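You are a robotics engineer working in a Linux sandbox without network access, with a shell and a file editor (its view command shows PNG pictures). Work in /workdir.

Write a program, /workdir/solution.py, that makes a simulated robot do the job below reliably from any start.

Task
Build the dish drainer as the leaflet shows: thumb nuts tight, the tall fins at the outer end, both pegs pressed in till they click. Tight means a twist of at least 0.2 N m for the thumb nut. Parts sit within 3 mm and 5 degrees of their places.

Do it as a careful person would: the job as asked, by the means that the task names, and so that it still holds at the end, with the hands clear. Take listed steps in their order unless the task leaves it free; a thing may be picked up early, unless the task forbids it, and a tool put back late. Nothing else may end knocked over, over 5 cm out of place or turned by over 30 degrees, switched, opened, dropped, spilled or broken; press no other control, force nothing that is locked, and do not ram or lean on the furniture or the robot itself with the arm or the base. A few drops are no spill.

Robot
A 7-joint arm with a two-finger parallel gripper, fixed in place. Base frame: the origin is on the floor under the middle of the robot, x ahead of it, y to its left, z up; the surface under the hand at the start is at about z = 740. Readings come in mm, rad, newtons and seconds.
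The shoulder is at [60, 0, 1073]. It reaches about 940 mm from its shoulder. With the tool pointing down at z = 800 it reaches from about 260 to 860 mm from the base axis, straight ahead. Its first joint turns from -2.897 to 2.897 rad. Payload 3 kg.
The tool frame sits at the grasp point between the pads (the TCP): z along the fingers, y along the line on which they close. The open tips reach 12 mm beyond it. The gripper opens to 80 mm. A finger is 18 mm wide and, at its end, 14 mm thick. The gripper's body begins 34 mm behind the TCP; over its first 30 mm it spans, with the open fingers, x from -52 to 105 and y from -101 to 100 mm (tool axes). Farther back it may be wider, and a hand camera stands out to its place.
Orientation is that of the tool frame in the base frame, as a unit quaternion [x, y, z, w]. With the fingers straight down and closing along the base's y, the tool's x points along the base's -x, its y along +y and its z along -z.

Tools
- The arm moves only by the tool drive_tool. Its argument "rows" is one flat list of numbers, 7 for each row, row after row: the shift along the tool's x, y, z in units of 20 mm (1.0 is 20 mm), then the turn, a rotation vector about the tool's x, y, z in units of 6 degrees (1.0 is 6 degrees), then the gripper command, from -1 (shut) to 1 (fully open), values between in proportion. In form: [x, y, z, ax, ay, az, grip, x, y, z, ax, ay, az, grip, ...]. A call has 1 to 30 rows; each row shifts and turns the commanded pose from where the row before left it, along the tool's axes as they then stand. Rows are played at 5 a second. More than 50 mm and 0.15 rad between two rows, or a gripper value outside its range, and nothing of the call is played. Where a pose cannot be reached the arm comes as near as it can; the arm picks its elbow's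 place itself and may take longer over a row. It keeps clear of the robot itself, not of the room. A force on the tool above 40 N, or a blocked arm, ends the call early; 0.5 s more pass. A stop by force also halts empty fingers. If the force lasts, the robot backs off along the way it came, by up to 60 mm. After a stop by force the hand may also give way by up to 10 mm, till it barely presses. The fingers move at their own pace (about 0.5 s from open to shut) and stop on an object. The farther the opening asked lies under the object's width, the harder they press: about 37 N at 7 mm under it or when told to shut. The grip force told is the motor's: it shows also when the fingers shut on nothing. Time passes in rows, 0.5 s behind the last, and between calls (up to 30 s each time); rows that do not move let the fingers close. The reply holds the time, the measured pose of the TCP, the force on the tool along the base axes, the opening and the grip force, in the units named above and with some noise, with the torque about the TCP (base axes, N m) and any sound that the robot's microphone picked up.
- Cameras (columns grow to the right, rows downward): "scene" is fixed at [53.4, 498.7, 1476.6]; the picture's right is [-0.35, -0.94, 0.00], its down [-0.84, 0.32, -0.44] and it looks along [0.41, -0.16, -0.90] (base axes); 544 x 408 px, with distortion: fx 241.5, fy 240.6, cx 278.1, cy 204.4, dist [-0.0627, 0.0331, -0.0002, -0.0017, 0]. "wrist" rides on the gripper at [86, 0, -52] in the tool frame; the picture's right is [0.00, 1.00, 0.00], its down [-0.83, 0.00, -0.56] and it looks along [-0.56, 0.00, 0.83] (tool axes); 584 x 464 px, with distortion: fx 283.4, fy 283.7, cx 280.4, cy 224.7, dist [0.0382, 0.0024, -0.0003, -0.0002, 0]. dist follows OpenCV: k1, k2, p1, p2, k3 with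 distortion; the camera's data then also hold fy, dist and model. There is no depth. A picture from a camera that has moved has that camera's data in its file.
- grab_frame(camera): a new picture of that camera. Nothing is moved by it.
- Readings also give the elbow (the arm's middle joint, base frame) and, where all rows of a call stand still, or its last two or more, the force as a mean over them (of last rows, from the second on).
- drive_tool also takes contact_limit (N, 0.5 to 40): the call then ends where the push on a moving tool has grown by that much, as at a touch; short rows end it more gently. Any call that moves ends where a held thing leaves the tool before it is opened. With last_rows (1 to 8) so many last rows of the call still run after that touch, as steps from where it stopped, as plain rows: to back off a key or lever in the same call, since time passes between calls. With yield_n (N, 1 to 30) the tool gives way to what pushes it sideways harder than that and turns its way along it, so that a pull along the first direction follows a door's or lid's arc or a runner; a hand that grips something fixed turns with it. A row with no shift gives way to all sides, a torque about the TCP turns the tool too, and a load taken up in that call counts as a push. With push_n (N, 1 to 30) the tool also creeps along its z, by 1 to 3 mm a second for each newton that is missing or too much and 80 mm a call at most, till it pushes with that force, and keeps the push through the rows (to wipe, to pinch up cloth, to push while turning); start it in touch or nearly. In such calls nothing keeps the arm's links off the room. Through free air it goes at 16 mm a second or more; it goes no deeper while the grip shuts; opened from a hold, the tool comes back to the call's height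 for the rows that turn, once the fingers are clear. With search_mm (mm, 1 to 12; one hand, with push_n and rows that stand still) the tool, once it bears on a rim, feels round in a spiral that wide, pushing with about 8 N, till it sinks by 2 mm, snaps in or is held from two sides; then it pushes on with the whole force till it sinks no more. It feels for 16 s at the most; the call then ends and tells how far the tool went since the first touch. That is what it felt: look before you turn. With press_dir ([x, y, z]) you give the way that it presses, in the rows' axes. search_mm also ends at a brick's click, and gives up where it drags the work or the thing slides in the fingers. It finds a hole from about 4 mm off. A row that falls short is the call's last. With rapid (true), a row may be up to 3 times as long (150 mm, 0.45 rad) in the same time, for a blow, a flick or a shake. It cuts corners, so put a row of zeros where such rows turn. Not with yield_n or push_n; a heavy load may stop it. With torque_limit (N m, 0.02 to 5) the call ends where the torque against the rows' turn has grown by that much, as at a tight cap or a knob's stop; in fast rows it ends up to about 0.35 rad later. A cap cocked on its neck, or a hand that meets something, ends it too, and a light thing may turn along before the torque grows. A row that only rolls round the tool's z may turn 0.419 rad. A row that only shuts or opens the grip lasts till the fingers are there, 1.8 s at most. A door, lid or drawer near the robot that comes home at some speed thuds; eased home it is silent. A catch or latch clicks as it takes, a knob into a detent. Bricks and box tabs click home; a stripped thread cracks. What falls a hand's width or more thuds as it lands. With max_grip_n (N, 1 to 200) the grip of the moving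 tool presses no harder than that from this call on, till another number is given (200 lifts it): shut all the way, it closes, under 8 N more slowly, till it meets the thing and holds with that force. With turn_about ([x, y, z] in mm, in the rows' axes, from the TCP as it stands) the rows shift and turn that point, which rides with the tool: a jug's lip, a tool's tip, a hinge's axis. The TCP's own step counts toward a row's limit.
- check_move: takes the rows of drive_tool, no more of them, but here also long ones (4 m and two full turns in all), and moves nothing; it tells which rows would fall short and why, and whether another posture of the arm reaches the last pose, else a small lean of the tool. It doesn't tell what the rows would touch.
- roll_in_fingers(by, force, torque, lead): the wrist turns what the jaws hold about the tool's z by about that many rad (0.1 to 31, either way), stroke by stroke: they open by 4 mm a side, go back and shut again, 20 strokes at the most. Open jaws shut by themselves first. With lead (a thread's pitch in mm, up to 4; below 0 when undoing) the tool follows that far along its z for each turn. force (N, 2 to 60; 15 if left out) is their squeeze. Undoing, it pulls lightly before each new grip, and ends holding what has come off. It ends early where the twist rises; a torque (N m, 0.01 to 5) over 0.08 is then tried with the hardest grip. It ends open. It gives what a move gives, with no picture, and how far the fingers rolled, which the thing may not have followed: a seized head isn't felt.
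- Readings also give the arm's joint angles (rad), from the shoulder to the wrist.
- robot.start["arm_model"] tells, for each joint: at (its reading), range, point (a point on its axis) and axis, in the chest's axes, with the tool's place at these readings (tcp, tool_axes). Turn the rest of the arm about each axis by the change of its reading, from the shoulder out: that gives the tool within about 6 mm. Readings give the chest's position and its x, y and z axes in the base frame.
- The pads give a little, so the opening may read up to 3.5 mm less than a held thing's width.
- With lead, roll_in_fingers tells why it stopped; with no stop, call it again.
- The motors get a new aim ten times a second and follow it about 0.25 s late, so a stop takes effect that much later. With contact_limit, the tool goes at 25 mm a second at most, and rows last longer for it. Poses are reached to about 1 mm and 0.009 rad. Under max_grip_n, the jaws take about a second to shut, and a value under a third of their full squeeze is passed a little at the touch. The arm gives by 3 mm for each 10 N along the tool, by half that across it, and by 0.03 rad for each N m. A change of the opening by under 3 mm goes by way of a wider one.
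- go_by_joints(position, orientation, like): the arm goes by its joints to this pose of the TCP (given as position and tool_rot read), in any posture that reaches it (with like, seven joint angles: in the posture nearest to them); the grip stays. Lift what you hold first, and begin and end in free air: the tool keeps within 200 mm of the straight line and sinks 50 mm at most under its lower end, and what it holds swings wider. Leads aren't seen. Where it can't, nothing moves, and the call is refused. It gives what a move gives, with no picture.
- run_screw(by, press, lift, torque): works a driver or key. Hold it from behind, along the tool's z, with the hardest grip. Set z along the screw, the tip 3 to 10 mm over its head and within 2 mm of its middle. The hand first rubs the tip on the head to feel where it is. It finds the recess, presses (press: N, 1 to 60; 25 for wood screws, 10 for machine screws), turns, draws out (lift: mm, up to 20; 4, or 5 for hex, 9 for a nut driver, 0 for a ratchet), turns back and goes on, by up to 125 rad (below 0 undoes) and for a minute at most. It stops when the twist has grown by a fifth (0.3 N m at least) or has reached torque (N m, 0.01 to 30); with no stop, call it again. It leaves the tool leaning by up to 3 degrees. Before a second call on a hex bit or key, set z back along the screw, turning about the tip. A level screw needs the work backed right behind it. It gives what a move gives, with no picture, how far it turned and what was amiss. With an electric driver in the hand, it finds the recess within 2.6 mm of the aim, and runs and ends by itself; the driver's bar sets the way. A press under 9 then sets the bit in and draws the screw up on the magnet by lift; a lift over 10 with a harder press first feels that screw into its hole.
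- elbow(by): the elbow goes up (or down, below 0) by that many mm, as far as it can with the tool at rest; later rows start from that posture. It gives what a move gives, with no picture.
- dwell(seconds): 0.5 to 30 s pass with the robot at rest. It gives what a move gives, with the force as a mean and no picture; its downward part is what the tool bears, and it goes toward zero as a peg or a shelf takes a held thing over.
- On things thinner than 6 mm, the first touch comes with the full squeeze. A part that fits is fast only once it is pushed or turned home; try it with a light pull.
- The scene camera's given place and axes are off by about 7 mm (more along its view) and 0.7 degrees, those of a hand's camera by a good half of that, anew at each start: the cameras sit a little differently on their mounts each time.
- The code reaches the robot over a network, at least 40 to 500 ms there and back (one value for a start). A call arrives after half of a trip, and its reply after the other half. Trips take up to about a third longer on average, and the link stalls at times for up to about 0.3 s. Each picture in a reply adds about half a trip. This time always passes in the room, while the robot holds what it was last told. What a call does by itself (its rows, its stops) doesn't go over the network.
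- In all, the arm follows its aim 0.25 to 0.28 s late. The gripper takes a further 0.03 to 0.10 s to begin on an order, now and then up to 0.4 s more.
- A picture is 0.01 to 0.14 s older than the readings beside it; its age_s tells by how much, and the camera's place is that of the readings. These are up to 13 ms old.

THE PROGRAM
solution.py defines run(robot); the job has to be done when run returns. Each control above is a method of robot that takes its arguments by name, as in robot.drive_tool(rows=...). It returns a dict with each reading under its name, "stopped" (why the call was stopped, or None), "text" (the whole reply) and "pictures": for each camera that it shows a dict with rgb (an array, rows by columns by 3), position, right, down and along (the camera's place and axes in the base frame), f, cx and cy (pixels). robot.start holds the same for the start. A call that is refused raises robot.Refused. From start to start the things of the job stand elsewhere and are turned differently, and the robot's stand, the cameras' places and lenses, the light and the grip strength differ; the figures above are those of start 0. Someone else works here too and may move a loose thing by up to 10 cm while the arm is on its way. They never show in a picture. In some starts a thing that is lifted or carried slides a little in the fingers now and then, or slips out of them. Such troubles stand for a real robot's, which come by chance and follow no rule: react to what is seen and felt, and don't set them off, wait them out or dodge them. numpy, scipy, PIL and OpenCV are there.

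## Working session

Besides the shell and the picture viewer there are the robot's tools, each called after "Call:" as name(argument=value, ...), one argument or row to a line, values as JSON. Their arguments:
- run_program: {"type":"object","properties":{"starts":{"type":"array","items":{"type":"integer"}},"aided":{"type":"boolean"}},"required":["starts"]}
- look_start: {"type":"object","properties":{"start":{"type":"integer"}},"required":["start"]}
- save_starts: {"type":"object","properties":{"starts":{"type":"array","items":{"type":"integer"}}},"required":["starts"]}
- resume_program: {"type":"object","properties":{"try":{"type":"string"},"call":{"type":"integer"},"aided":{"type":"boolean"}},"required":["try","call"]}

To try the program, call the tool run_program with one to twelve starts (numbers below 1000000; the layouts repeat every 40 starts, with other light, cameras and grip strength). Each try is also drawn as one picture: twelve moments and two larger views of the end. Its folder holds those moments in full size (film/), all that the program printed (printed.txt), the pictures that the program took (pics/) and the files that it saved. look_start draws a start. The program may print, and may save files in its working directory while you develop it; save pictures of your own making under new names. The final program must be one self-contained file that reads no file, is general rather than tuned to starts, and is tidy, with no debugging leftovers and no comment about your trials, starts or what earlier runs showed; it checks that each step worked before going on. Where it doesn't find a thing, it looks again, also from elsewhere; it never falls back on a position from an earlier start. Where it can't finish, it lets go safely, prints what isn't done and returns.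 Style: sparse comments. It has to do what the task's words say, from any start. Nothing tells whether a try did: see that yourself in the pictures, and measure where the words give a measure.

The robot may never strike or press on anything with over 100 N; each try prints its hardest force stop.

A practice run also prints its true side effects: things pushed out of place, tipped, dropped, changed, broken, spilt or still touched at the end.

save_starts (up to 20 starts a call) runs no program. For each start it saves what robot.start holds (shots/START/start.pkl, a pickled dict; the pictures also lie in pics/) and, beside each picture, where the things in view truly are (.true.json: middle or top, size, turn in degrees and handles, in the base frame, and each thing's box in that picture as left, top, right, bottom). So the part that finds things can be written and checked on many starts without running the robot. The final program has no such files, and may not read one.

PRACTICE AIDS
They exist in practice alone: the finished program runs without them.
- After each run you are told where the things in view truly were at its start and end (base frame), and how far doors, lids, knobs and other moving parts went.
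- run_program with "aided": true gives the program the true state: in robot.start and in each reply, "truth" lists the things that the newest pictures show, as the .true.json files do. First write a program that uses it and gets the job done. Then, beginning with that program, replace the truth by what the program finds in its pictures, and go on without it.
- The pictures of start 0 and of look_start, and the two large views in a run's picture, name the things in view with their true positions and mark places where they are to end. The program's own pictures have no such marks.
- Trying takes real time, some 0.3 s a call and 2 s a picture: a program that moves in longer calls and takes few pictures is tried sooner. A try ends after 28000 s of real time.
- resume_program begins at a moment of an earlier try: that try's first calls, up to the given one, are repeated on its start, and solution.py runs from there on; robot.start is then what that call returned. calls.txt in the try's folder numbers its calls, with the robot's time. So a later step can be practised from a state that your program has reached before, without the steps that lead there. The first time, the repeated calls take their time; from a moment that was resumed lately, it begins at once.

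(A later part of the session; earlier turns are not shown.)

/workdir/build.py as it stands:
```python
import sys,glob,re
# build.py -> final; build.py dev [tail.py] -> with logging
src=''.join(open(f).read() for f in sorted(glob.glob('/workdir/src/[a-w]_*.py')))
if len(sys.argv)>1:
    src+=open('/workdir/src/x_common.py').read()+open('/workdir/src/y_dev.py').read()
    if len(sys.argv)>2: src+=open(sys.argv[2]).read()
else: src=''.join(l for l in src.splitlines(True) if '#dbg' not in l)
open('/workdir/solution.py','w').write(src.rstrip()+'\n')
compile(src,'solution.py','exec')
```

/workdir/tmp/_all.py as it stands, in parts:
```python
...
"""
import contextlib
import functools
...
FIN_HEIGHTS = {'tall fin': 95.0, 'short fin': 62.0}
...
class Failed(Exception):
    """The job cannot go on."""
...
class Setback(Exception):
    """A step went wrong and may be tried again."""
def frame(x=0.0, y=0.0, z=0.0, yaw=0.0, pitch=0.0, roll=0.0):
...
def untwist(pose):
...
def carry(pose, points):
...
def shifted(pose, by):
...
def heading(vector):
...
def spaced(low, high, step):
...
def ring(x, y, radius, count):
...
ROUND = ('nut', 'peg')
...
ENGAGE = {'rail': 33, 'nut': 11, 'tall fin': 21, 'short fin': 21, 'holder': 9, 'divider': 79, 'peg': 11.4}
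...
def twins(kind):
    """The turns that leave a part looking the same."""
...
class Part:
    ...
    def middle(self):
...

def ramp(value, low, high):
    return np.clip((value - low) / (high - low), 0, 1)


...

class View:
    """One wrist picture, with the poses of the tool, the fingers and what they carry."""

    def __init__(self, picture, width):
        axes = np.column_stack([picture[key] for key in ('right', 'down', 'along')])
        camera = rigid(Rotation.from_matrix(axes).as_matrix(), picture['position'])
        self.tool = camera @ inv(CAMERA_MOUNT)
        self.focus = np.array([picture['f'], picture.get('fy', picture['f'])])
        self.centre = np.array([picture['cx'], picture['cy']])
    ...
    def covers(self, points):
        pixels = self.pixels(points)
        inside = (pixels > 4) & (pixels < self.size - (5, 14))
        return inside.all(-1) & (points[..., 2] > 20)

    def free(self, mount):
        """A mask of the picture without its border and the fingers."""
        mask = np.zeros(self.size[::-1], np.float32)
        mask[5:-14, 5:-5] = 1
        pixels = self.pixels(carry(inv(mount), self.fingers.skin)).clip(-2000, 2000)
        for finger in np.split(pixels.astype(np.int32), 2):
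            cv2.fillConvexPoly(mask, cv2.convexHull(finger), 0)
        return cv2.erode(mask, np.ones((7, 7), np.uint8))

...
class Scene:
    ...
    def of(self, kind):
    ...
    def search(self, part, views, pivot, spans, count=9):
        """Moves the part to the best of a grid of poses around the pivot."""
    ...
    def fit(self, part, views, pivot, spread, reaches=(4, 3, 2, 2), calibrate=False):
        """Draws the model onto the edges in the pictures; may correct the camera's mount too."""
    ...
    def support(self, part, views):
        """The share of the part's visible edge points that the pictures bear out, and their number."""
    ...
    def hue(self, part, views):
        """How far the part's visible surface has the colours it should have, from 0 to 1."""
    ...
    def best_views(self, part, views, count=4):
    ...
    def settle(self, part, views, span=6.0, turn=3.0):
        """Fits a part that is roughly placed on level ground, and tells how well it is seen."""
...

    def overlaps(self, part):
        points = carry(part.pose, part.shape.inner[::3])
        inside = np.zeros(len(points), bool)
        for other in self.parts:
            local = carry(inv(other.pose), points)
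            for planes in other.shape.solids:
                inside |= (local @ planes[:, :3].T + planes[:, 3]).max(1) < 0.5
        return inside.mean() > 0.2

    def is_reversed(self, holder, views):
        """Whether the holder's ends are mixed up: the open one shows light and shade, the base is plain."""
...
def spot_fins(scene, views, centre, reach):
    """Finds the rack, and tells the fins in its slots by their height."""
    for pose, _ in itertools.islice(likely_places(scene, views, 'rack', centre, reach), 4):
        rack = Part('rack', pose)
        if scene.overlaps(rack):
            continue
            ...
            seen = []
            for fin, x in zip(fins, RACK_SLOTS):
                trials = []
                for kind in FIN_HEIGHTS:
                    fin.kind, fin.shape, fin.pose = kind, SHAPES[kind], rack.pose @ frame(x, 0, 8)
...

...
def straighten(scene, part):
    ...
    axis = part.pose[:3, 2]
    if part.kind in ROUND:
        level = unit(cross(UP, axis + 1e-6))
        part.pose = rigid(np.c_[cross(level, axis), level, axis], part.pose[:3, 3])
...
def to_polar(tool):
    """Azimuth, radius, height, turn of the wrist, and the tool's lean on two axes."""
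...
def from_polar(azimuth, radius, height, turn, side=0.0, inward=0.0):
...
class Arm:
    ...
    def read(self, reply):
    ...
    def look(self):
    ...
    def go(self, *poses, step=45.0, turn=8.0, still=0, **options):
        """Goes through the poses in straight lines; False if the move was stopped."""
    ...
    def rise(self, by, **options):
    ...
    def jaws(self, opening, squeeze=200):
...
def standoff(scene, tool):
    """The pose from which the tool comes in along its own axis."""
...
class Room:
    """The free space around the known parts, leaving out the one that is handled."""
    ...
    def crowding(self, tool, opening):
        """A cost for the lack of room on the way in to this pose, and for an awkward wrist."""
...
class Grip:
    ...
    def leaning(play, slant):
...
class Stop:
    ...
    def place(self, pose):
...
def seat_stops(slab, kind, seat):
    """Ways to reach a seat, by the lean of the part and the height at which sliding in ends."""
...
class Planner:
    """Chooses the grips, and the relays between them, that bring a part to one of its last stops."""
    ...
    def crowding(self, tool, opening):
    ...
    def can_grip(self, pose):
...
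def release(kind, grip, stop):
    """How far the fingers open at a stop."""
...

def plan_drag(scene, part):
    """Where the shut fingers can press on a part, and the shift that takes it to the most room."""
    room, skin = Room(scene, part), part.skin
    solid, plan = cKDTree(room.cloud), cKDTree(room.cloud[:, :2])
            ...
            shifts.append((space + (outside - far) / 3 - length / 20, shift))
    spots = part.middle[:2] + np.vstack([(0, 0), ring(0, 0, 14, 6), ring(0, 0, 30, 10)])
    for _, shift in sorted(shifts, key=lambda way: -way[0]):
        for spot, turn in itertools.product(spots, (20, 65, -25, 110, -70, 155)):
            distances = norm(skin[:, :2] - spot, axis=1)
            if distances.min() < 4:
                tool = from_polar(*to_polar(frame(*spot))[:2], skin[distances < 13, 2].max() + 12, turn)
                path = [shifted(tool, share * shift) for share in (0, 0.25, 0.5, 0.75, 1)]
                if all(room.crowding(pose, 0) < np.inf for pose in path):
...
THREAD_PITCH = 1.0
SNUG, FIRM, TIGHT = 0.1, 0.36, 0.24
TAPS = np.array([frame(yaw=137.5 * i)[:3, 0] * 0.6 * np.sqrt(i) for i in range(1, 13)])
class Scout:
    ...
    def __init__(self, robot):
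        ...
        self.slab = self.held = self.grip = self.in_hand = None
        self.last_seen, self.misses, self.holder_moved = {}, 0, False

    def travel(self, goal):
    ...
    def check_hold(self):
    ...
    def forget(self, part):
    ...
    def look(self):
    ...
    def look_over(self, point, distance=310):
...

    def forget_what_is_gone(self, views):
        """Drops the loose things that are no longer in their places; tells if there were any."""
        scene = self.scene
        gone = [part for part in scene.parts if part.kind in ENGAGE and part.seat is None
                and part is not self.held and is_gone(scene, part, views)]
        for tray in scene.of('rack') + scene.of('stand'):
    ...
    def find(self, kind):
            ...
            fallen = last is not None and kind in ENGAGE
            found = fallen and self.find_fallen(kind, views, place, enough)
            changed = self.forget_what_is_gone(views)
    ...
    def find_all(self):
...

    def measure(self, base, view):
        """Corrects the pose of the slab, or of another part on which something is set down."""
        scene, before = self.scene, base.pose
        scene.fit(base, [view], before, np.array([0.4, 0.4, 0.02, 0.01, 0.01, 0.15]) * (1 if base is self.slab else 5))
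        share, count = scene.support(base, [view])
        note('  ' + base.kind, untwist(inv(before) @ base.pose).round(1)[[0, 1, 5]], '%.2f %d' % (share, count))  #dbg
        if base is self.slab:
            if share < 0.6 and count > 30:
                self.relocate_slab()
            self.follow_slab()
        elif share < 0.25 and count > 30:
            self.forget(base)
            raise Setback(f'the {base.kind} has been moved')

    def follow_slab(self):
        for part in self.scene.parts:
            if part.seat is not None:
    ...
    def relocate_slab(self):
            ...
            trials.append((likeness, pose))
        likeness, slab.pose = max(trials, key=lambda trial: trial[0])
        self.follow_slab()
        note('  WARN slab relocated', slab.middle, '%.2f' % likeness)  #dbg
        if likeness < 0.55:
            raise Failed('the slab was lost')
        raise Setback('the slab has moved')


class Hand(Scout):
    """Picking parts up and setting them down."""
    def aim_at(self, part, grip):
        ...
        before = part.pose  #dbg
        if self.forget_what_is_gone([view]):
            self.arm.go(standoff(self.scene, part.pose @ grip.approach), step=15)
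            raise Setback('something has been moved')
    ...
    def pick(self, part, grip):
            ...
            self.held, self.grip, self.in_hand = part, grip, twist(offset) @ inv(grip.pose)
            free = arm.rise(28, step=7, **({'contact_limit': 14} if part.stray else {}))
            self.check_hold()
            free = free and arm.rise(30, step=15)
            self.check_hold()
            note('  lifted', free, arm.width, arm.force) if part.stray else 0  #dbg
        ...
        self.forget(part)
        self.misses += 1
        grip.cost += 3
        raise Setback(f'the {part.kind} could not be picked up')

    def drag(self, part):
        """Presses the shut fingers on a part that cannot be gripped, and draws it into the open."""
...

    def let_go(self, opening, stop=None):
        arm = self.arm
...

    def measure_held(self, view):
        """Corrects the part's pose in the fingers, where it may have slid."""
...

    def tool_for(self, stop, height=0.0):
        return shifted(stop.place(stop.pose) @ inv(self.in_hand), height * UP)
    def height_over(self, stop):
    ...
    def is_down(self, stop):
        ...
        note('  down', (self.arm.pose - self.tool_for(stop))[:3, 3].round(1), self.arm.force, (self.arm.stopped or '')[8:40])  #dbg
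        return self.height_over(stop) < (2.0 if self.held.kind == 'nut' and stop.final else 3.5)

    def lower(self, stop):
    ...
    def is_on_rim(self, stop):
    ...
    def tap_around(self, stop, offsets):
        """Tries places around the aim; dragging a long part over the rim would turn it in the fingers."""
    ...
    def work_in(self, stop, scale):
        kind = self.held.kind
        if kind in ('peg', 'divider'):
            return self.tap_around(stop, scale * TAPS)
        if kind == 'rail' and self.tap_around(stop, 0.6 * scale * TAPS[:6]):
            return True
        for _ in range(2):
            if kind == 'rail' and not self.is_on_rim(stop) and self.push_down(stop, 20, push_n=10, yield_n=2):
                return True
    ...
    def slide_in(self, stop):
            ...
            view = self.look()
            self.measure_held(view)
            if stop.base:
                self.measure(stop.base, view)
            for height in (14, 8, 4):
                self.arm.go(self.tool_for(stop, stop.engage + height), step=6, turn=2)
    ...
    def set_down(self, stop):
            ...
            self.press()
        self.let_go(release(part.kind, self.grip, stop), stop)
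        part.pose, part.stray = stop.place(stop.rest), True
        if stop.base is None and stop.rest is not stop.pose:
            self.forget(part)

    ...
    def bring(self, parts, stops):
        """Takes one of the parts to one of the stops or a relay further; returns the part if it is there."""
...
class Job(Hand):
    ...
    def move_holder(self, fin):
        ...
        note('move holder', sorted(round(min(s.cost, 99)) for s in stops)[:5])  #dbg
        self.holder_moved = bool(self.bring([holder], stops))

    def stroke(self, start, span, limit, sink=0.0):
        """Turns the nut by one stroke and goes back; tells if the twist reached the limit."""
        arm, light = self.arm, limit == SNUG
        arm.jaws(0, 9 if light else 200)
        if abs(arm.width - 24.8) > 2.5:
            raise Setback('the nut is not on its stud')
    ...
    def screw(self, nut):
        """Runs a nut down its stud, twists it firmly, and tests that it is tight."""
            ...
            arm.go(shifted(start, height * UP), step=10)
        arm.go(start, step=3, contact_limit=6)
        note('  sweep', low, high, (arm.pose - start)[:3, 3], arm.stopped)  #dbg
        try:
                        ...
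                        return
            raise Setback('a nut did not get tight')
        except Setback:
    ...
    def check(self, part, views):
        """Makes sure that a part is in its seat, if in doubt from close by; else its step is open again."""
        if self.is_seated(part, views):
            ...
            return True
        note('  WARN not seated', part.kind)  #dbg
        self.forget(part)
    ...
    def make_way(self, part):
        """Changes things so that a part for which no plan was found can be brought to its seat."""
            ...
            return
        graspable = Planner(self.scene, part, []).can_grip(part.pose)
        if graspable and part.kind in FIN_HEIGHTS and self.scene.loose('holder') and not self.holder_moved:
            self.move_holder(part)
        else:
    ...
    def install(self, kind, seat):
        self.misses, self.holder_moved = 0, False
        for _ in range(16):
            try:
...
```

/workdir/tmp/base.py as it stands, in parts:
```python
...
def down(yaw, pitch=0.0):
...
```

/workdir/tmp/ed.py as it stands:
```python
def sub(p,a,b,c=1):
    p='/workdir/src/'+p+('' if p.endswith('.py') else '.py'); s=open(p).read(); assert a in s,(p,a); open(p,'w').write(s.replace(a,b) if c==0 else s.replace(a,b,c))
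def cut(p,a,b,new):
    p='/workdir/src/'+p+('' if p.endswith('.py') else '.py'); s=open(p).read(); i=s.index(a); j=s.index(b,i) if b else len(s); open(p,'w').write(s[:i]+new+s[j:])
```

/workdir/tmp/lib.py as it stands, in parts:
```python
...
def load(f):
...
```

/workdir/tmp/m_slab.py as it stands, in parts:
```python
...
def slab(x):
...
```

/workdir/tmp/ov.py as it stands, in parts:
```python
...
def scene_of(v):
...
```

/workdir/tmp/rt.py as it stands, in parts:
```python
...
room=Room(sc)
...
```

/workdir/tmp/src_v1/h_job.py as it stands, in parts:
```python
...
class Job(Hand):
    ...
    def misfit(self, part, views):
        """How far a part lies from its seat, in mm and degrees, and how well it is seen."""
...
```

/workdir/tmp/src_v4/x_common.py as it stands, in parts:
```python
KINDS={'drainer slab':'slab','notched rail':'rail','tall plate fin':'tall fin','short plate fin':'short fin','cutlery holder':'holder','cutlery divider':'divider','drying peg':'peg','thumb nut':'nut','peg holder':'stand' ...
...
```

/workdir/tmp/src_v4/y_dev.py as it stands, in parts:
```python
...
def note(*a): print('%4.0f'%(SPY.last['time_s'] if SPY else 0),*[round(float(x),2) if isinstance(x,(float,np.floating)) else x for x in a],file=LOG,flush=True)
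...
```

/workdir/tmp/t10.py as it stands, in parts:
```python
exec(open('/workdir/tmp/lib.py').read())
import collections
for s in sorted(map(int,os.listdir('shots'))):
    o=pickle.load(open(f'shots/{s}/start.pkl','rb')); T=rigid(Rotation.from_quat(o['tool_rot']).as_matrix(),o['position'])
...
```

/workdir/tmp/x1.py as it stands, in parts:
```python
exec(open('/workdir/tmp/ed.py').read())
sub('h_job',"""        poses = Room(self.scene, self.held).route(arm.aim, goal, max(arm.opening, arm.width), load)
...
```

```bash
cd /workdir; cat > tmp/e1.py <<'E'
exec(open('/workdir/tmp/ed.py').read())
# A
sub('c_view','''class View:''','''# The last rows of a wrist picture may show the gripper's body.
BODY_ROWS = 40


class View:''')
sub('c_view','self.size - (5, 14))','self.size - (5, BODY_ROWS))')
sub('c_view','mask[5:-14, 5:-5]','mask[5:-BODY_ROWS, 5:-5]')
# seated fit
sub('d_scene','''    def overlaps(self, part):''','''    def fit_seated(self, part, views, seat):
        """Fits a part that should be in its seat, where a fin may have stuck leaning."""
        part.pose, fin = seat, part.kind in FIN_HEIGHTS
        self.fit(part, views, seat, (1, 1, 1, 0.3, 3 if fin else 0.3, 0.3), (6, 4, 3, 2))
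        trials = [(self.likeness(part, views), part.pose)]
        if fin:
            part.pose, pivot = seat @ frame(z=3), seat @ frame(z=19)
            self.search(part, views, pivot, (0, 0, 3, 0, 12, 0), 13)
            self.fit(part, views, pivot, (0.6, 1, 1, 0.3, 2, 0.3))
            trials.append((self.likeness(part, views) - 0.03, part.pose))
        likeness, part.pose = max(trials, key=lambda trial: trial[0])
        return likeness

    def fit_held(self, part, view):
        """Fits a part in the fingers, where it may have slid down or sideways, swung, or all of these."""
        start, tool, trials = part.pose, view.tool, []
        plumb = tool @ frame(pitch=heading(-tool[2, 2::-2]))
        for pivot, (x, z, swing), penalty in ((tool, (0, 0, 0), 0.0), (plumb, (0, 14, 0), 0.05),
                                              (plumb, (12, 0, 0), 0.05), (tool, (0, 0, 30), 0.05),
                                              (tool, (10, 12, 14), 0.2)):
            part.pose, spans = start, np.array([x, 0, z, 0, swing, 0])
            self.search(part, [view], pivot, spans, 21 if spans.sum() > 30 else 41)
            self.fit(part, [view], pivot, (0.4, 0.15, 0.4, 0.2, 0.6, 0.2) + spans / 8)
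            trials.append((self.support(part, [view])[0] - penalty, part.pose))
        _, part.pose = max(trials, key=lambda trial: trial[0])
        note('  in hand', ' '.join('%.2f' % t[0] for t in trials), untwist(inv(tool) @ part.pose @ inv(start) @ tool).round(1))  #dbg

    def overlaps(self, part):''')
sub('c_view','''def ramp(value''','''def misfit(part, pose):
    """How far a part is from a pose, as a share of what is allowed."""
    turns = np.array([untwist(inv(pose @ twin) @ part.pose)[3:] for twin in twins(part.kind)])
    turn = norm(turns[:, :2] if part.kind in ROUND else turns, axis=1).min()
    return max(norm(part.middle - carry(pose, part.shape.middle)) / 3, turn / 5)


def ramp(value''')
# drag and nudge
cut('g_plan','''    spots = part.middle[:2] + np.vstack''',None,'''    for _, shift in sorted(shifts, key=lambda way: -way[0]):
        tool = press_spot(room, part, shift)
        if tool is not None:
            return tool, shift
    raise Failed(f'no way was found to pick up the {part.kind}')
''')
sub('g_plan','''def plan_drag(scene, part):
    """Where the shut fingers can press on a part, and the shift that takes it to the most room."""
''','''def press_spot(room, part, shift):
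    """A pose in which the shut fingers touch the part's top and have room for the shift, if any."""
    skin = part.skin
    spots = part.middle[:2] + np.vstack([(0, 0), ring(0, 0, 14, 6), ring(0, 0, 30, 10)])
    for spot, turn in itertools.product(spots, (20, 65, -25, 110, -70, 155, 0, 45, -45, 90)):
        distances = norm(skin[:, :2] - spot, axis=1)
        if distances.min() < 4:
            tool = from_polar(*to_polar(frame(*spot))[:2], skin[distances < 13, 2].max() + 12, turn)
            if all(room.crowding(shifted(tool, share * shift), 0) < np.inf for share in spaced(0, 1, 0.25)):
                return tool
    return None


def plan_drag(scene, part):
    """Where to press on a part, and the shift that takes it to the most room."""
''')
# B
sub('h_job','''        self.last_seen, self.misses, self.holder_moved = {}, 0, False
''','''        self.last_seen, self.counts, self.slab_lost = {}, collections.Counter(), False
''')
sub('a_head','import contextlib','import collections\nimport contextlib')
sub('h_job','''    def forget_what_is_gone(self, views):''','''    def forget_what_is_gone(self, views, suspects=None):''')
sub('h_job','''        gone = [part for part in scene.parts if part.kind in ENGAGE and part.seat is None
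''','''        gone = [part for part in suspects or scene.parts if part.kind in ENGAGE and part.seat is None
''')
sub('h_job','''        if self.forget_what_is_gone([view]):
''','''        if self.forget_what_is_gone([view], [part] if self.counts['alarms'] > 1 else None):
            self.counts['alarms'] += 1
''')
sub('h_job','''        self.misses += 1
''','''        self.counts['misses'] += 1
''')
sub('h_job','''self.holder_moved = bool(self.bring([holder], stops))''','''self.counts['holder moves'] += bool(self.bring([holder], stops))''')
sub('h_job','''        graspable = Planner(self.scene, part, []).can_grip(part.pose)
        if graspable and part.kind in FIN_HEIGHTS and self.scene.loose('holder') and not self.holder_moved:
''','''        rim_may_help = part.kind in FIN_HEIGHTS and self.scene.loose('holder') and not self.counts['holder moves']
        if rim_may_help and Planner(self.scene, part, []).can_grip(part.pose):
''')
sub('h_job','''        self.misses, self.holder_moved = 0, False
''','''        self.counts.clear()
''')
# F
sub('h_job','''            found = fallen and self.find_fallen''','''            if fallen:
                self.measure(self.slab, *scene.best_views(self.slab, views, 1))
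            found = fallen and self.find_fallen''')
cut('h_job','''    def measure(self, base, view):''','''    def follow_slab''','''    def measure(self, base, view):
        """Corrects the pose of the slab or another base; False if it had to be looked for elsewhere."""
        scene, before, play = self.scene, base.pose, 1 if base is self.slab else 5
        scene.fit(base, [view], before, play * np.array([0.4, 0.4, 0.02, 0.01, 0.01, 0.15]))
        share, count = scene.support(base, [view])
        note('  ' + base.kind, untwist(inv(before) @ base.pose).round(1)[[0, 1, 5]], '%.2f %d' % (share, count))  #dbg
        self.follow_slab()
        if count <= 30 or share > (0.6 if base is self.slab else 0.25):
            return True
        if base is not self.slab:
            self.forget(base)
            raise Setback(f'the {base.kind} has been moved')
        self.relocate_slab()
        return False

''')
cut('h_job','''        likeness, slab.pose = max(trials, key=lambda trial: trial[0])
        self.follow_slab()''','''class Hand''','''        likeness, slab.pose = max(trials, key=lambda trial: trial[0])
        self.follow_slab()
        note('  WARN slab relocated', slab.middle, '%.2f' % likeness)  #dbg
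        self.slab_lost = likeness < 0.55
        if self.slab_lost:
            raise (Setback if self.held else Failed)('the slab was lost')


''')
sub('h_job','''        trials = []
        for pose in [slab.pose] + ([rough.pose] if rough else []):''','''        trials = [(0.54, slab.pose)]
        for pose in [slab.pose] + ([rough.pose] if rough else []):''')
sub('h_job','''            self.measure_held(view)
            if stop.base:
                self.measure(stop.base, view)
''','''            self.scene.fit_held(self.held, view)
            self.in_hand = inv(view.tool) @ self.held.pose
            if stop.base and not self.measure(stop.base, view):
                continue
''')
cut('h_job','    def measure_held(','    def tool_for','')
# E
sub('h_job','''            free = arm.rise(28, step=7, **({'contact_limit': 14} if part.stray else {}))
            self.check_hold()
            free = free and arm.rise(30, step=15)
''','''            wary = {'contact_limit': 4 if part.kind in ROUND else 10} if part.stray else {}
            free = arm.rise(28, step=7, **wary)
            self.check_hold()
            free = free and arm.force[2] > -3.5 and arm.rise(30, step=15)
''')
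cut('h_job','    def drag(self, part):','    def let_go','''    def press_along(self, tool, *shifts):
        """Presses the shut fingers on what is under them at this pose, and slides them on."""
        arm = self.arm
        arm.opening = 56
        self.travel(standoff(self.scene, tool))
        arm.jaws(0, 10)
        arm.go(tool @ frame(z=-20), step=12)
        arm.go(tool @ frame(z=8), step=2, contact_limit=3)
        note('  touch', (arm.pose - tool)[:3, 3], arm.force)  #dbg
        arm.go(*[shifted(arm.aim, shift) for shift in shifts], step=min(4.2, 1 + norm(shifts[0]) / 8), push_n=5)
        note('  dragged', (arm.pose - tool)[:3, 3], arm.force, arm.stopped)  #dbg
        arm.rise(70, step=10)

    def drag(self, part):
        """Draws a part that cannot be gripped into the open."""
        tool, shift = plan_drag(self.scene, part)
        note('drag', part.kind, part.middle.round(), 'at', tool[:3, 3].round(), 'by', shift.round())  #dbg
        self.press_along(tool, shift)
        part.pose, self.counts['misses'] = shifted(part.pose, shift), 0
        self.forget(part)

    def nudge(self, fin):
        """Draws a fin that has stuck leaning upright, and rocks it home."""
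        shift = (19 - FIN_HEIGHTS[fin.kind]) * fin.pose[:3, 2] * (1, 1, 0)
        tool, across = press_spot(Room(self.scene, fin), fin, shift), self.slab.pose[:3, 0]
        note('  WARN nudge', shift, tool is not None)  #dbg
        if tool is not None:
            self.press_along(tool, *[shift + rock * across for rock in (0, -1.5, 1.5, -1, 1, 0)])

''')
# H
sub('h_job','''        return self.height_over(stop) < (2.0 if self.held.kind == 'nut' and stop.final else 3.5)
''','''        slack = 15.0 if stop.base is None else 2.0 if self.held.kind == 'nut' else 3.5
        return self.height_over(stop) < slack
''')
sub('h_job','''        self.let_go(release(part.kind, self.grip, stop), stop)
        part.pose, part.stray = stop.place(stop.rest), True
        if stop.base is None and stop.rest is not stop.pose:
''','''        unsure = stop.base is None and (stop.rest is not stop.pose or self.height_over(stop) > 3.5)
        self.let_go(release(part.kind, self.grip, stop), stop)
        part.pose, part.stray = stop.place(stop.rest), True
        if unsure:
''')
# C
cut('h_job','''        if kind in ('peg', 'divider'):
            return self.tap_around''','''        for _ in range(2):
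            if kind == 'rail' and not''','''        taps = scale * TAPS * (0.6 if kind in ('rail', 'nut') else 1)
        if kind in ('nut', 'peg', 'divider'):
            return self.tap_around(stop, taps)
        if kind in FIN_HEIGHTS:
            across = stop.base.pose[:3, 1 if self.is_on_rim(stop) else 0]
            taps = np.outer((0, -0.7, 0.7, -1.2), scale * across)
        if self.tap_around(stop, taps[:6]):
            return True
''')
# J
sub('h_job','''        arm.jaws(0, 9 if light else 200)
''','''        arm.jaws(0, 9)
        if not light:
            arm.jaws(0)
''')
cut('h_job','''        arm.go(start, step=3, contact_limit=6)
        note('  sweep\'''','''    def make_way''','''        try:
            arm.go(start, step=3, contact_limit=6)
            note('  sweep', low, high, (arm.pose - start)[:3, 3], arm.stopped)  #dbg
            if arm.pose[2, 3] > start[2, 3] + 3:
                raise Setback('something is in the way of a nut')
            for turned in np.arange(0, 3200, span):
                if self.stroke(start, span, SNUG, THREAD_PITCH * span / 360 + (turned < 300)):
                    self.stroke(start, span, FIRM)
                    self.stroke(start, span, FIRM)
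                    if self.stroke(start, span, TIGHT):
                        return
            raise Setback('a nut did not get tight')
        finally:
            self.let_go(36)

    def judge(self, part, views):
        """The misfit of a part in its seat, infinite if it is not seen, and whether it has stuck."""
        scene, seat, fin = self.scene, self.slab.pose @ part.seat, part.kind in FIN_HEIGHTS
        likeness = scene.fit_seated(part, views, seat)
        offset = untwist(inv(seat) @ part.pose)
        note('  sits', part.kind, offset.round(1), '%.2f' % likeness)  #dbg
        if likeness < (0.55 if fin else 0.35) or part.kind == 'holder' and scene.is_reversed(part, views):
            return np.inf, False
        return misfit(part, seat), fin and (offset[2] > 1.8 or abs(offset[4]) > 2.8)

    def check(self, part, views):
        """Makes sure that a part is in its seat, if in doubt from close by; else its step is open again."""
        error, stuck = self.judge(part, views)
        for again in range(4):
            if not stuck and (again or error < 0.9):
                break
            if again:
                with contextlib.suppress(Setback):
                    self.nudge(part)
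            views = self.look_over(part.middle, 230)
            self.scene.settle(self.slab, views, 1, 0.3)
            self.follow_slab()
            error, stuck = self.judge(part, views)
        self.follow_slab()
        if error > 0.9:
            note('  WARN not seated', part.kind)  #dbg
            self.forget(part)

    def finish(self, part, seat):
        """Fastens and checks a part that has been put in its seat."""
        part.seat = seat
        self.follow_slab()
        try:
            if part.kind == 'nut':
                self.screw(part)
            view = self.look()
            self.measure(self.slab, view)
            self.check(part, [view])
        except (Failed, Setback):
            self.forget(part)
            raise

    def lies_in(self, part, seat):
        """Whether a part is in a seat, or so nearly that it can be brought home there."""
        pose = self.slab.pose @ seat
        if part.kind == 'nut':
            return norm((part.middle - pose[:3, 3])[:2]) < 4 and abs(part.pose[2, 2]) > 0.9
        return misfit(part, pose) < (3 if part.kind in FIN_HEIGHTS else 1.2)

''')
cut('h_job','''        self.find_all()
        loose = self.scene.loose(kind)''','''    def install''','''        if self.slab_lost:
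            self.relocate_slab()
        self.find_all()
        loose = self.scene.loose(kind)
        there = [part for part in loose if self.lies_in(part, seat)]
        parts = there or [part for part in loose if part.stray] or loose
        self.counts['second tries'] += bool(there)
        if there and self.counts['second tries'] % 3:
            return self.finish(there[0], seat)
        if self.counts['misses'] > 2 and parts[0].stray and not there:
            return self.drag(parts[0])
        try:
            part = self.bring(parts, seat_stops(self.slab, kind, seat))
        except NoWay:
            return None if there else self.make_way(parts[0])
        if part:
            self.finish(part, seat)

''')
E
python3 tmp/e1.py && python3 build.py dev && grep -n "misses\|holder_moved\|is_seated" src/*.py
```

```text
src/d_scene.py:84:            slopes, misses, weights = [np.zeros((0, 12))], [[]], [[]]
src/d_scene.py:98:                misses.append(offsets)
src/d_scene.py:100:            slopes, misses, weights = map(np.concatenate, (slopes, misses, weights))
src/d_scene.py:103:                trust = weights / (1 + ((slopes @ step - misses) / width) ** 2) ** 2
src/d_scene.py:105:                                       slopes.T @ (trust * misses) - stiffness * change)
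src/h_job.py:265:        self.counts['misses'] += 1
src/h_job.py:287:        part.pose, self.counts['misses'] = shifted(part.pose, shift), 0
src/h_job.py:576:        if self.counts['misses'] > 2 and parts[0].stray and not there:
```

```bash
cd /workdir; cat > tmp/e2.py <<'E'
exec(open('/workdir/tmp/ed.py').read())
sub('h_job','def press_along(self, tool, *shifts):','def press_along(self, tool, shifts, force=5):')
sub('h_job','step=min(4.2, 1 + norm(shifts[0]) / 8), push_n=5)','step=min(4.2, 1 + norm(shifts[0]) / 8), push_n=force)')
sub('h_job','self.press_along(tool, shift)','self.press_along(tool, [shift])')
cut('h_job','    def nudge(self, fin):','    def let_go','''    def nudge(self, part):
        """Presses a peg home, or draws a fin that has stuck leaning upright and rocks it down."""
        shifts = np.zeros((8, 3))
        if part.kind in FIN_HEIGHTS:
            upright = (19 - FIN_HEIGHTS[part.kind]) * part.pose[:3, 2] * (1, 1, 0)
            shifts = upright + np.outer((0, -1.5, 1.5, -1, 1, 0), self.slab.pose[:3, 0])
        tool = press_spot(Room(self.scene, part), part, shifts[0])
        note('  WARN nudge', part.kind, shifts[0], tool is not None)  #dbg
        if tool is None:
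            raise Setback(f'there is no room to press on the {part.kind}')
        self.press_along(tool, shifts, 20 if part.kind == 'peg' else 5)

''')
sub('h_job','''        if part.kind == 'nut':
            return norm((part.middle - pose''','''        if part.kind in ROUND:
            return norm((part.middle - pose''')
sub('h_job','''            return self.finish(there[0], seat)''','''            note('  WARN there', kind)  #dbg
            if kind == 'peg':
                self.nudge(there[0])
            return self.finish(there[0], seat)''')
E
python3 tmp/e2.py; python3 build.py dev; cat > tmp/ih.py <<'E'
import os; os.environ['QUIET']='1'
__name__='x'; exec(open('/workdir/tmp/ov.py').read())
import re
np.set_printoptions(suppress=True,precision=1,linewidth=200)
NAMES={v:k for k,v in KINDS.items()}
nums=lambda s:[float(x) for x in re.findall(r'-?\d+\.?\d*',s)]
LAST=[]
def note(*a): LAST[:]=a
n=0
for d in sorted(sum([glob.glob('/workdir/runs/%s*'%a) for a in sys.argv[1:]],[])):
    L=open(d+'/log.txt').read().splitlines()
    for i,l in enumerate(L[:-3]):
        if '[p' in l and 'in hand' in L[i+1]:
            v=load(d+'/'+l.split('[')[1][:5]+'.pkl'); sc=scene_of(v); sc.tint=v.o['tint']; part=sc.parts[v.o['held']]; v.carried[part]=start=part.pose
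            a,b=nums(L[i+1].split('hand')[1]),nums(L[i+2].split('hand')[1]); old=np.array(b[1:] if b[0]-0.1>a[0] else a[1:])
            sc.fit_held(part,v); new=LAST[2]; n+=1
            if abs(new-old).max()>1.3 or abs(new).max()>3:
                T=[t for t in v.o.get('truth',[]) if t['name']==NAMES[part.kind]]; S=[t for t in v.o.get('truth',[]) if t['name']=='drainer slab']
                tr=''
                if T:
                    t=min(T,key=lambda t:norm(t['centre']-part.middle)); bias=np.array(S[0]['centre'])-sc.of('slab')[0].pose[:3,3]-(0,0,8) if S else 0
                    tr=(t['centre']-bias-carry(start,part.shape.middle))@v.tool[:3,:3]; em=(part.middle-carry(start,part.shape.middle))@v.tool[:3,:3]
                    tr='true %s new %s'%(tr,em)
                nxt=[x for x in L[i+3:i+7] if 'down' in x]
                print(d[-3:],l.split('[')[1][2:5],part.kind[:7],LAST[1],'old',old[::2],'new',new[::2],tr,nxt[0].split('[')[1][:-2] if nxt else '',flush=True)
print(n)
E
time OMP_NUM_THREADS=1 python3 tmp/ih.py 024 026 027 | cut -c1-210
```

```text
t81 669 short f 0.69 0.68 0.78 0.64 0.62 old [ 1.2  1.6 -1.4] new [ 0.2 -0.1 -0.1] true [ 0.6 -0.2 -0.4] new [ 0.2 -0.1 -0.1]  1.   0.8 -1.7
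t81 687 short f 0.79 0.74 0.76 0.74 0.73 old [ 0.8  1.7 -1.2] new [ 0.1 -0.1  0. ] true [ 0.6 -0.5 -0.4] new [ 0.1 -0.1 -0.1]  0.2 -0.1 -2.6
t81 723 holder 0.47 0.56 0.69 0.44 0.32 old [-0.2 -0.4  0.3] new [-1.9  0.1 -0.6] true [-1.1  0.  -0.7] new [-2.2 -0.  -0.1]  0.1 -0.2  0.2
t82 611 short f 0.91 0.95 0.86 0.86 0.67 old [-0.   0.1  0.1] new [-0.1  2.  -0.2] true [ 0.7 -0.4  0.4] new [-0.2  0.2  2. ] -0.1  0.4 -1.4
t82 644 holder 0.45 0.55 0.38 0.41 0.36 old [ 0.1 -0.2  0.1] new [-0.3 -3.4 -0.3] true [-0.1 -0.3 -0.3] new [-0.4  0.3 -3.4] 0.4 0.4 0.2
t84 744 short f 0.60 0.78 0.68 0.63 0.59 old [0.9 3.3 0.4] new [1.  3.3 0.3] true [ 2.1 -0.1  2.8] new [ 1.1 -0.1  3.3] 1.8 0.8 8.9
t84 763 short f 0.41 0.50 0.37 0.36 0.25 old [0.1 0.1 0.2] new [-0.2  3.4 -0.2] true [-0.5 -0.6  2.6] new [-0.3 -0.2  3.4] 0.6 0.3 1.2
t86 582 short f 0.69 0.88 0.64 0.62 0.72 old [-1.6  6.6  1.2] new [-0.4  7.4 -0.4] true [-0.8 -0.6  7.2] new [-0.6  0.   7.4]  0.5  0.8 -0.9
t86 717 peg 0.70 0.93 0.92 0.83 0.75 old [-2.4  4.8  1.6] new [0.1 2.9 0.6] true [-0.6 -0.3  5.1] new [0.6 0.1 2.9] -0.  -0.2  1.6
t88 585 tall fi 0.46 0.84 0.41 0.43 0.63 old [-6.5  5.9  3.9] new [-0.2  6.5 -0.4] true [-0.6 -0.7  6.6] new [-0.5 -0.1  6.5]  1.6  1.  14.7
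t88 641 short f 0.67 0.95 0.59 0.63 0.80 old [ 0.7  5.6 -0.6] new [0.1 5.4 0.1] true [ 1.2 -0.8  4.5] new [ 0.2 -0.1  5.4] -0.   0.4 -2. 
t88 724 holder 0.86 0.65 0.90 0.89 0.78 old [-2.8  2.5  8.5] new [ 2.4 -2.4  0.2] true [ 4.7 -0.7 -2.8] new [ 2.5  0.  -2.4] -0.2 -0.9  3.1
t89 543 tall fi 0.53 0.93 0.48 0.57 0.78 old [-0.7  7.5  0.7] new [0.1 7.6 0.2] true [-0.1  0.1  6.6] new [ 0.2 -0.1  7.6] 0.4 0.4 8. 
t91 658 short f 0.87 0.89 0.84 0.82 0.78 old [ 1.9  1.4 -2.2] new [-0.1  1.8 -0.2] true [ 0.2 -0.1  0.2] new [-0.2  0.1  1.8]  0.4  0.3 -0.9
100 184 short f 0.90 0.93 0.87 0.85 0.80 old [ 0.1 -0.1  0. ] new [-0.   1.6 -0.1] true [-0.4  0.1  0.5] new [-0.1  0.1  1.6] -0.2 -0.8 -1.5
100 366 divider 0.60 0.91 0.52 0.59 0.79 old [-4.3  1.5  0. ] new [-3.8  1.1  0.1] true [-1.2 -0.2 -0.6] new [-3.7  0.1  1.2]  0.9  1.3 -4.1
100 507 peg 0.73 0.86 0.68 0.87 0.71 old [-5.7  4.   5.7] new [-0.1 -0.1  3.6] true [ 3.1 -0.1 -0.2] new [ 3.   0.5 -0.2] 0.5 0.4 2.8
101 090 tall fi 0.63 0.86 0.28 0.39 0.72 old [-3.1  4.8  2.4] new [0.  5.2 0.2] true [ 1.  -0.8  5.7] new [ 0.2 -0.1  5.2] -0.   0.8  2.4
101 130 tall fi 0.55 0.91 0.48 0.41 0.76 old [-0.2  7.4 -0.1] new [-0.1  7.4 -0.1] true [-0.1 -1.1  8.1] new [-0.2 -0.1  7.4] 1.  0.5 0.9
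t87 331 peg 0.89 0.84 0.90 0.84 0.50 old [0.  0.  0.1] new [-0.2  1.4  0.4] true [ 1.6 -1.6 -1. ] new [-0.  -0.4  1.1]  0.  -0.3 11.7
t87 419 peg 0.36 0.47 0.47 0.80 0.46 old [-3.2  1.4  2.6] new [-0.  -0.1  4.9] true [-2.1  0.6  0.6] new [0.7 0.2 2.4]  1.  -0.6  3.8
t92 356 short f 0.45 0.51 0.63 0.52 0.48 old [-1.7 -4.8  2.7] new [-2.2  0.2 -0.9] true [-0.6  0.7 -1.8] new [-2.8 -0.  -0.5] -0.2  0.2 19.2
t93 114 tall fi 0.31 0.56 0.45 0.53 0.45 old [-3.3  1.5 -0. ] new [-1.  -4.4 -0. ] true [-2.5 -1.6  1.4] new [-1.  -0.1 -4.5] -0.4 -0.8 10.1
t93 180 short f 0.57 0.91 0.54 0.63 0.70 old [-0.7  5.4  0.3] new [-0.1  5.8 -0.4] true [ 0.9 -0.3  5.6] new [-0.3  0.   5.8] -0.7  0.6 -1.8
t93 199 short f 0.62 0.88 0.57 0.72 0.73 old [ 2.9  6.6 -4.2] new [-0.2  4.7 -0.4] true [ 0.2 -0.4  3.4] new [-0.5  0.   4.7] 0.1 0.5 0.8
t93 244 holder 0.63 0.64 0.58 0.57 0.41 old [0.1 0.4 0.4] new [ 0.3 -3.6 -0.3] true [ 0.6 -0.3  0.1] new [ 0.1  0.1 -3.6]  0.2 -0.3 -0. 
t93 548 divider 0.71 0.81 0.74 0.62 0.66 old [-3.2  1.2 -0. ] new [-3.3  1.3 -0. ] true [ 0.2  0.  -1.2] new [-3.3  0.   1.3] -0.2  1.1 -3. 
t94 098 tall fi 0.66 0.95 0.62 0.61 0.77 old [-0.8  4.6  0.6] new [-0.   4.7  0. ] true [ 0.7 -0.3  3.3] new [-0.   0.2  4.7]  0.7 -0.1 -0.9
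t94 178 short f 0.68 0.67 0.65 0.89 0.77 old [-1.3 -0.5  3.3] new [-0.3 -0.2 -3.7] true [-0.1 -0.2  1. ] new [-0.7  0.  -2.1] -0.1  0.   1.6
t94 234 short f 0.66 0.95 0.61 0.74 0.79 old [-5.2  8.4  4.8] new [-0.1  3.6 -0.3] true [-0.2 -1.1  3.5] new [-0.3  0.2  3.6] -0.6  0.1 -1.9
t94 253 short f 0.81 0.78 0.75 0.78 0.77 old [-0.1  1.8 -0.7] new [-0.1  0.1 -0.3] true [ 0.5 -1.2 -0.2] new [-0.3  0.1  0.1] -0.2 -0.1 -1.1
t95 110 tall fi 0.43 0.79 0.56 0.53 0.40 old [-3.3  7.4 10.8] new [0.4 2.8 1.2] true [-0.2  2.5  2.2] new [1.5 0.3 2.7]  0.1 -0.3 21.2
t95 120 tall fi 0.55 0.56 0.66 0.71 0.76 old [-2.8 -4.7 -0.8] new [-3.  -4.7 -0.7] true [-2.3  0.6 -4.8] new [-3.6  0.1 -4.6] -0.   0.9  9.5
t95 315 holder 0.70 0.71 0.62 0.63 0.33 old [-0.4  0.2 -1.1] new [-0.1 -1.8 -0.7] true [-0.3 -0.2  1. ] new [-0.5  0.2 -1.8] -0.4  1.3  1.1
t95 396 peg 0.58 0.78 0.70 0.28 0.47 old [0.  0.1 0.2] new [-12.8   5.7  -0. ] true [1.5 1.1 0.1] new [-12.8   0.1   5.7]  0.  -0.1 -0.9Traceback (most recent call last):
  File "/workdir/tmp/ih.py", line 14, in <module>
    v=load(d+'/'+l.split('[')[1][:5]+'.pkl'); sc=scene_of(v); sc.tint=v.o['tint']; part=sc.parts[v.o['held']]; v.carried[part]=start=part.pose
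                                                                                        ~~~~~~~~^^^^^^^^^^^^^
IndexError: list index out of range

real	0m49.970s
user	0m46.148s
sys	0m4.098s
```

```bash
cd /workdir; cat > tmp/ih.py <<'E'
import os; os.environ['QUIET']='1'
__name__='x'; exec(open('/workdir/tmp/ov.py').read())
import re
NAMES={v:k for k,v in KINDS.items()}
R=[]
for d in sorted(sum([glob.glob('/workdir/runs/%s*'%a) for a in sys.argv[2:]],[])):
    L=open(d+'/log.txt').read().splitlines(); rnd=0
    for i,l in enumerate(L[:-3]):
        if ' pick ' in l: rnd=0
        if 'down [' in l: rnd=1
        if '[p' in l and 'in hand' in L[i+1]:
            v=load(d+'/'+l.split('[')[1][:5]+'.pkl'); sc=scene_of(v); sc.tint=v.o['tint']
            if v.o['held'] is None or v.o['held']>=len(sc.parts): continue
            part=sc.parts[v.o['held']]; v.carried[part]=start=part.pose; tool=v.tool
            T=[t for t in v.o.get('truth',[]) if t['name']==NAMES[part.kind]]; S=[t for t in v.o.get('truth',[]) if t['name']=='drainer slab']
            if not T: continue
            t=min(T,key=lambda t:norm(t['centre']-part.middle)); bias=np.array(S[0]['centre'])-sc.of('slab')[0].pose[:3,3]-(0,0,8) if S else 0
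            m0=part.middle; tr=(t['centre']-bias-m0)@tool[:3,:3]
            if norm(tr)>25: continue
            plumb = tool @ frame(pitch=heading(-tool[2, 2::-2])); down=plumb[:3,2]; out=[]
            for pivot,mid,(x,z,swing) in ((tool,0,(0,0,0)),(plumb,7,(0,7,0)),(plumb,-5,(0,5,0)),(plumb,0,(12,0,0)),(tool,0,(0,0,30)),(tool,0,(10,12,14))):
                part.pose,spans=shifted(start,mid*down),np.array([x,0,z,0,swing,0])
                sc.search(part,[v],pivot,spans,21 if spans.sum()>30 else 41)
                sc.fit(part,[v],pivot,(0.4,0.15,0.4,0.2,0.6,0.2)+np.minimum(spans/4,(1.6,0,1.6,0,2.4,0)))
                out.append((*sc.support(part,[v]),(part.middle-m0)@tool[:3,:3],untwist(inv(tool)@part.pose@inv(start)@tool),sc.hue(part,[v]),np.degrees(np.arccos(abs(part.pose[2,:3]).max()))))
            R.append(dict(name=d[-3:]+' '+l.split('[')[1][2:5],kind=part.kind,true=tr,out=out,rnd=rnd,tilt=t['tilt'],slab=bool(S),pitch=heading(-tool[2,2::-2])))
pickle.dump(R,open('/workdir/tmp/ih_%s.pkl'%sys.argv[1],'wb')); print(len(R))
E
export OMP_NUM_THREADS=1; python3 tmp/ih.py a 024 025 & python3 tmp/ih.py b 026 027; wait
cat > tmp/ih2.py <<'E'
import pickle,numpy as np,itertools,sys
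np.set_printoptions(suppress=True,precision=1,linewidth=200)
R=pickle.load(open('/workdir/tmp/ih_a.pkl','rb'))+pickle.load(open('/workdir/tmp/ih_b.pkl','rb'))
R=[r for r in R if r['slab']]
def choose(r,P): return int(np.argmax([o[0]-p for o,p in zip(r['out'],P)]))
def err(r,i): return np.linalg.norm((r['out'][i][2]-r['true'])[::2])
def score(P): e=np.array([err(r,choose(r,P)) for r in R]); return (np.maximum(e-1.5,0)).sum(),(e>2.5).sum(),(e>4).sum()
res=sorted((score(P),P) for P in itertools.product([0],(0.03,0.06,0.1,0.15),(0.1,0.2,9),(0.1,0.2,9),(0.05,0.1,0.2,9),(0.1,0.15,0.2,0.3,9)))
print(len(R)); 
for x in res[:8]: print(x)
print('old',score((0,9,9,9,9,0.1)),'none',score((0,9,9,9,9,9)))
P=res[0][1]
for r in R:
    i=choose(r,P)
    if err(r,i)>2.5: print(r['name'],r['kind'][:7],r['rnd'],'p%.0f'%r['pitch'],'true',r['true'][::2],'pick',i,' '.join('%.2f/%d%s'%(o[0],o[1],o[2][::2]) for o in r['out']))
E
python3 tmp/ih2.py
```

```text
157
298
455
((np.float64(144.36203885114554), np.int64(18), np.int64(10)), (0, 0.15, 0.1, 0.1, 0.05, 0.2))
((np.float64(145.26864800393034), np.int64(19), np.int64(12)), (0, 0.15, 0.1, 0.1, 0.1, 0.2))
((np.float64(147.41829523375833), np.int64(19), np.int64(11)), (0, 0.15, 0.1, 0.1, 0.05, 0.3))
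((np.float64(147.41829523375833), np.int64(19), np.int64(11)), (0, 0.15, 0.1, 0.1, 0.05, 9))
((np.float64(148.3249043865431), np.int64(20), np.int64(13)), (0, 0.15, 0.1, 0.1, 0.1, 0.3))
((np.float64(148.3249043865431), np.int64(20), np.int64(13)), (0, 0.15, 0.1, 0.1, 0.1, 9))
((np.float64(148.46495896389166), np.int64(20), np.int64(10)), (0, 0.15, 0.2, 0.1, 0.05, 0.2))
((np.float64(148.46495896389166), np.int64(20), np.int64(10)), (0, 0.15, 9, 0.1, 0.05, 0.2))
old (np.float64(199.68853033102684), np.int64(24), np.int64(16)) none (np.float64(190.7557576732354), np.int64(29), np.int64(18))
t82 644 holder 0 p-0 true [-0.1 -0.3] pick 2 0.45/109[ 0.2 -0.2] 0.45/109[ 0.2 -0.2] 0.62/101[-0.4 -3.4] 0.43/109[-1.  -0.3] 0.46/109[ 0.2 -0.2] 0.56/113[-1.7  1.1]
t86 717 peg 1 p0 true [-0.6  5.1] pick 3 0.70/64[-0.  0.] 0.98/64[0.6 2.9] 0.73/62[-0.1  0.2] 0.97/61[2.8 0.1] 0.88/65[1.2 0. ] 0.95/65[-1.1  4.8]
t88 724 holder 0 p36 true [ 4.7 -2.8] pick 4 0.86/51[ 0.9 -0.7] 0.70/57[1.5 2.1] 0.90/51[ 0.9 -0.7] 0.95/55[ 2.5 -2.4] 0.94/54[ 2.  -0.9] 0.98/53[1.7 0.4]
t89 658 holder 0 p24 true [ 2.1 -1.7] pick 0 0.91/65[ 0.1 -0.2] 0.91/65[ 0.1 -0.2] 0.91/65[ 0.1 -0.2] 0.92/65[ 0.2 -0.2] 0.91/65[ 0.1 -0.2] 0.77/84[ 2.5 -4.2]
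100 366 divider 0 p-78 true [-1.2 -0.6] pick 2 0.60/72[-0.4 -0.4] 0.96/74[-3.7  1.2] 0.97/74[-3.1  0.9] 0.57/72[-0.2 -0.8] 0.64/72[-0.4 -0.4] 0.99/74[-4.3  1.5]
100 526 peg 1 p6 true [ 3.  -5.3] pick 0 0.90/69[-0.3 -0.1] 0.99/68[-0.1 -1.3] 0.99/68[-0.  -1.3] 0.81/69[-1.2 -0. ] 0.88/69[-0.3 -0. ] 0.97/67[ 1.1 -2.5]
t87 419 peg 0 p-90 true [-2.1  0.6] pick 4 0.36/25[-0.  0.] 0.52/21[-2.3  0.1] 0.40/25[-0.3  0. ] 0.52/23[-0.  -1.5] 0.76/34[0.8 2.8] 0.85/33[-0.7  3.2]
t92 356 short f 0 p12 true [-0.6 -1.8] pick 3 0.45/71[0.1 0.1] 0.48/69[0.2 0.5] 0.56/79[-0.8 -3.6] 0.68/75[-2.8 -0.5] 0.57/70[-2.4 -3. ] 0.68/75[-0. -3.]
t93 114 tall fi 0 p12 true [-2.5  1.4] pick 4 0.31/68[ 0. -0.] 0.58/67[ 2.7 13.1] 0.59/66[-1.  -4.5] 0.50/66[-3.   0.6] 0.58/64[7.7 5.1] 0.67/66[7.3 7.1]
t93 548 divider 0 p-66 true [ 0.2 -1.2] pick 1 0.71/55[-0.2 -0.2] 0.89/44[-3.6  1.5] 0.78/55[-0.5 -0. ] 0.77/48[-0.4 -0.8] 0.67/55[-0.2 -0.2] 0.86/43[-3.2  1.2]
t94 178 short f 0 p0 true [-0.1  1. ] pick 4 0.68/105[-0.8 -0.4] 0.73/104[-0.7 -0.6] 0.73/104[-0.7 -0.6] 0.70/104[-0.9 -0.3] 0.93/81[-0.7 -2.1] 0.97/103[-0.8  1.2]
104 325 nut 0 p24 true [11.3 15.6] pick 4 0.34/44[0.1 0.1] 0.50/44[0.3 0.7] 0.34/44[0.1 0.1] 0.48/44[ 1.4 -0.7] 0.93/46[-0.5  0.6] 0.91/46[-0.1  0.4]
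109 650 short f 0 p-0 true [-1.8 -0.3] pick 0 0.74/72[0.9 0. ] 0.78/72[ 1.  -0.9] 0.76/72[ 1.  -0.9] 0.83/66[ 1.3 -0.2] 0.74/72[ 0.8 -0.1] 0.83/69[ 1.2 -0.6]
110 742 holder 1 p30 true [ 7.6 -9.6] pick 4 0.18/105[0.1 0. ] 0.33/112[3.4 5.8] 0.58/69[-3.2 -5.6] 0.39/101[ 4.7 -2.7] 0.78/58[ 7.4 -5. ] 0.76/94[-12.7  -3.5]
110 751 holder 1 p25 true [20.9 -7.5] pick 0 0.78/95[-0.2 -0.4] 0.78/95[-0.2 -0.4] 0.61/66[-0.5 -1. ] 0.76/94[10.4 -5.3] 0.78/95[-0.2 -0.4] 0.76/94[ 5.1 -3.5]
110 759 holder 1 p25 true [21.4 -6.3] pick 0 0.76/95[0.  0.1] 0.76/95[0.  0.1] 0.50/66[-0.8 -1.8] 0.85/92[-2.7  1.3] 0.76/95[0.  0.1] 0.82/95[ 8.1 -3.7]
110 767 holder 1 p25 true [21.1 -6.8] pick 0 0.77/95[-0. -0.] 0.77/95[-0. -0.] 0.77/95[-0. -0.] 0.84/96[ 7.3 -3.4] 0.77/95[-0. -0.] 0.80/94[ 8.1 -4.4]
110 775 holder 1 p25 true [21.2 -6.2] pick 0 0.76/95[-0.  0.] 0.76/95[-0.  0.] 0.76/95[-0.  0.] 0.84/92[-2.8  1.3] 0.76/95[-0.  0.] 0.75/95[-1.8  0.1]
```

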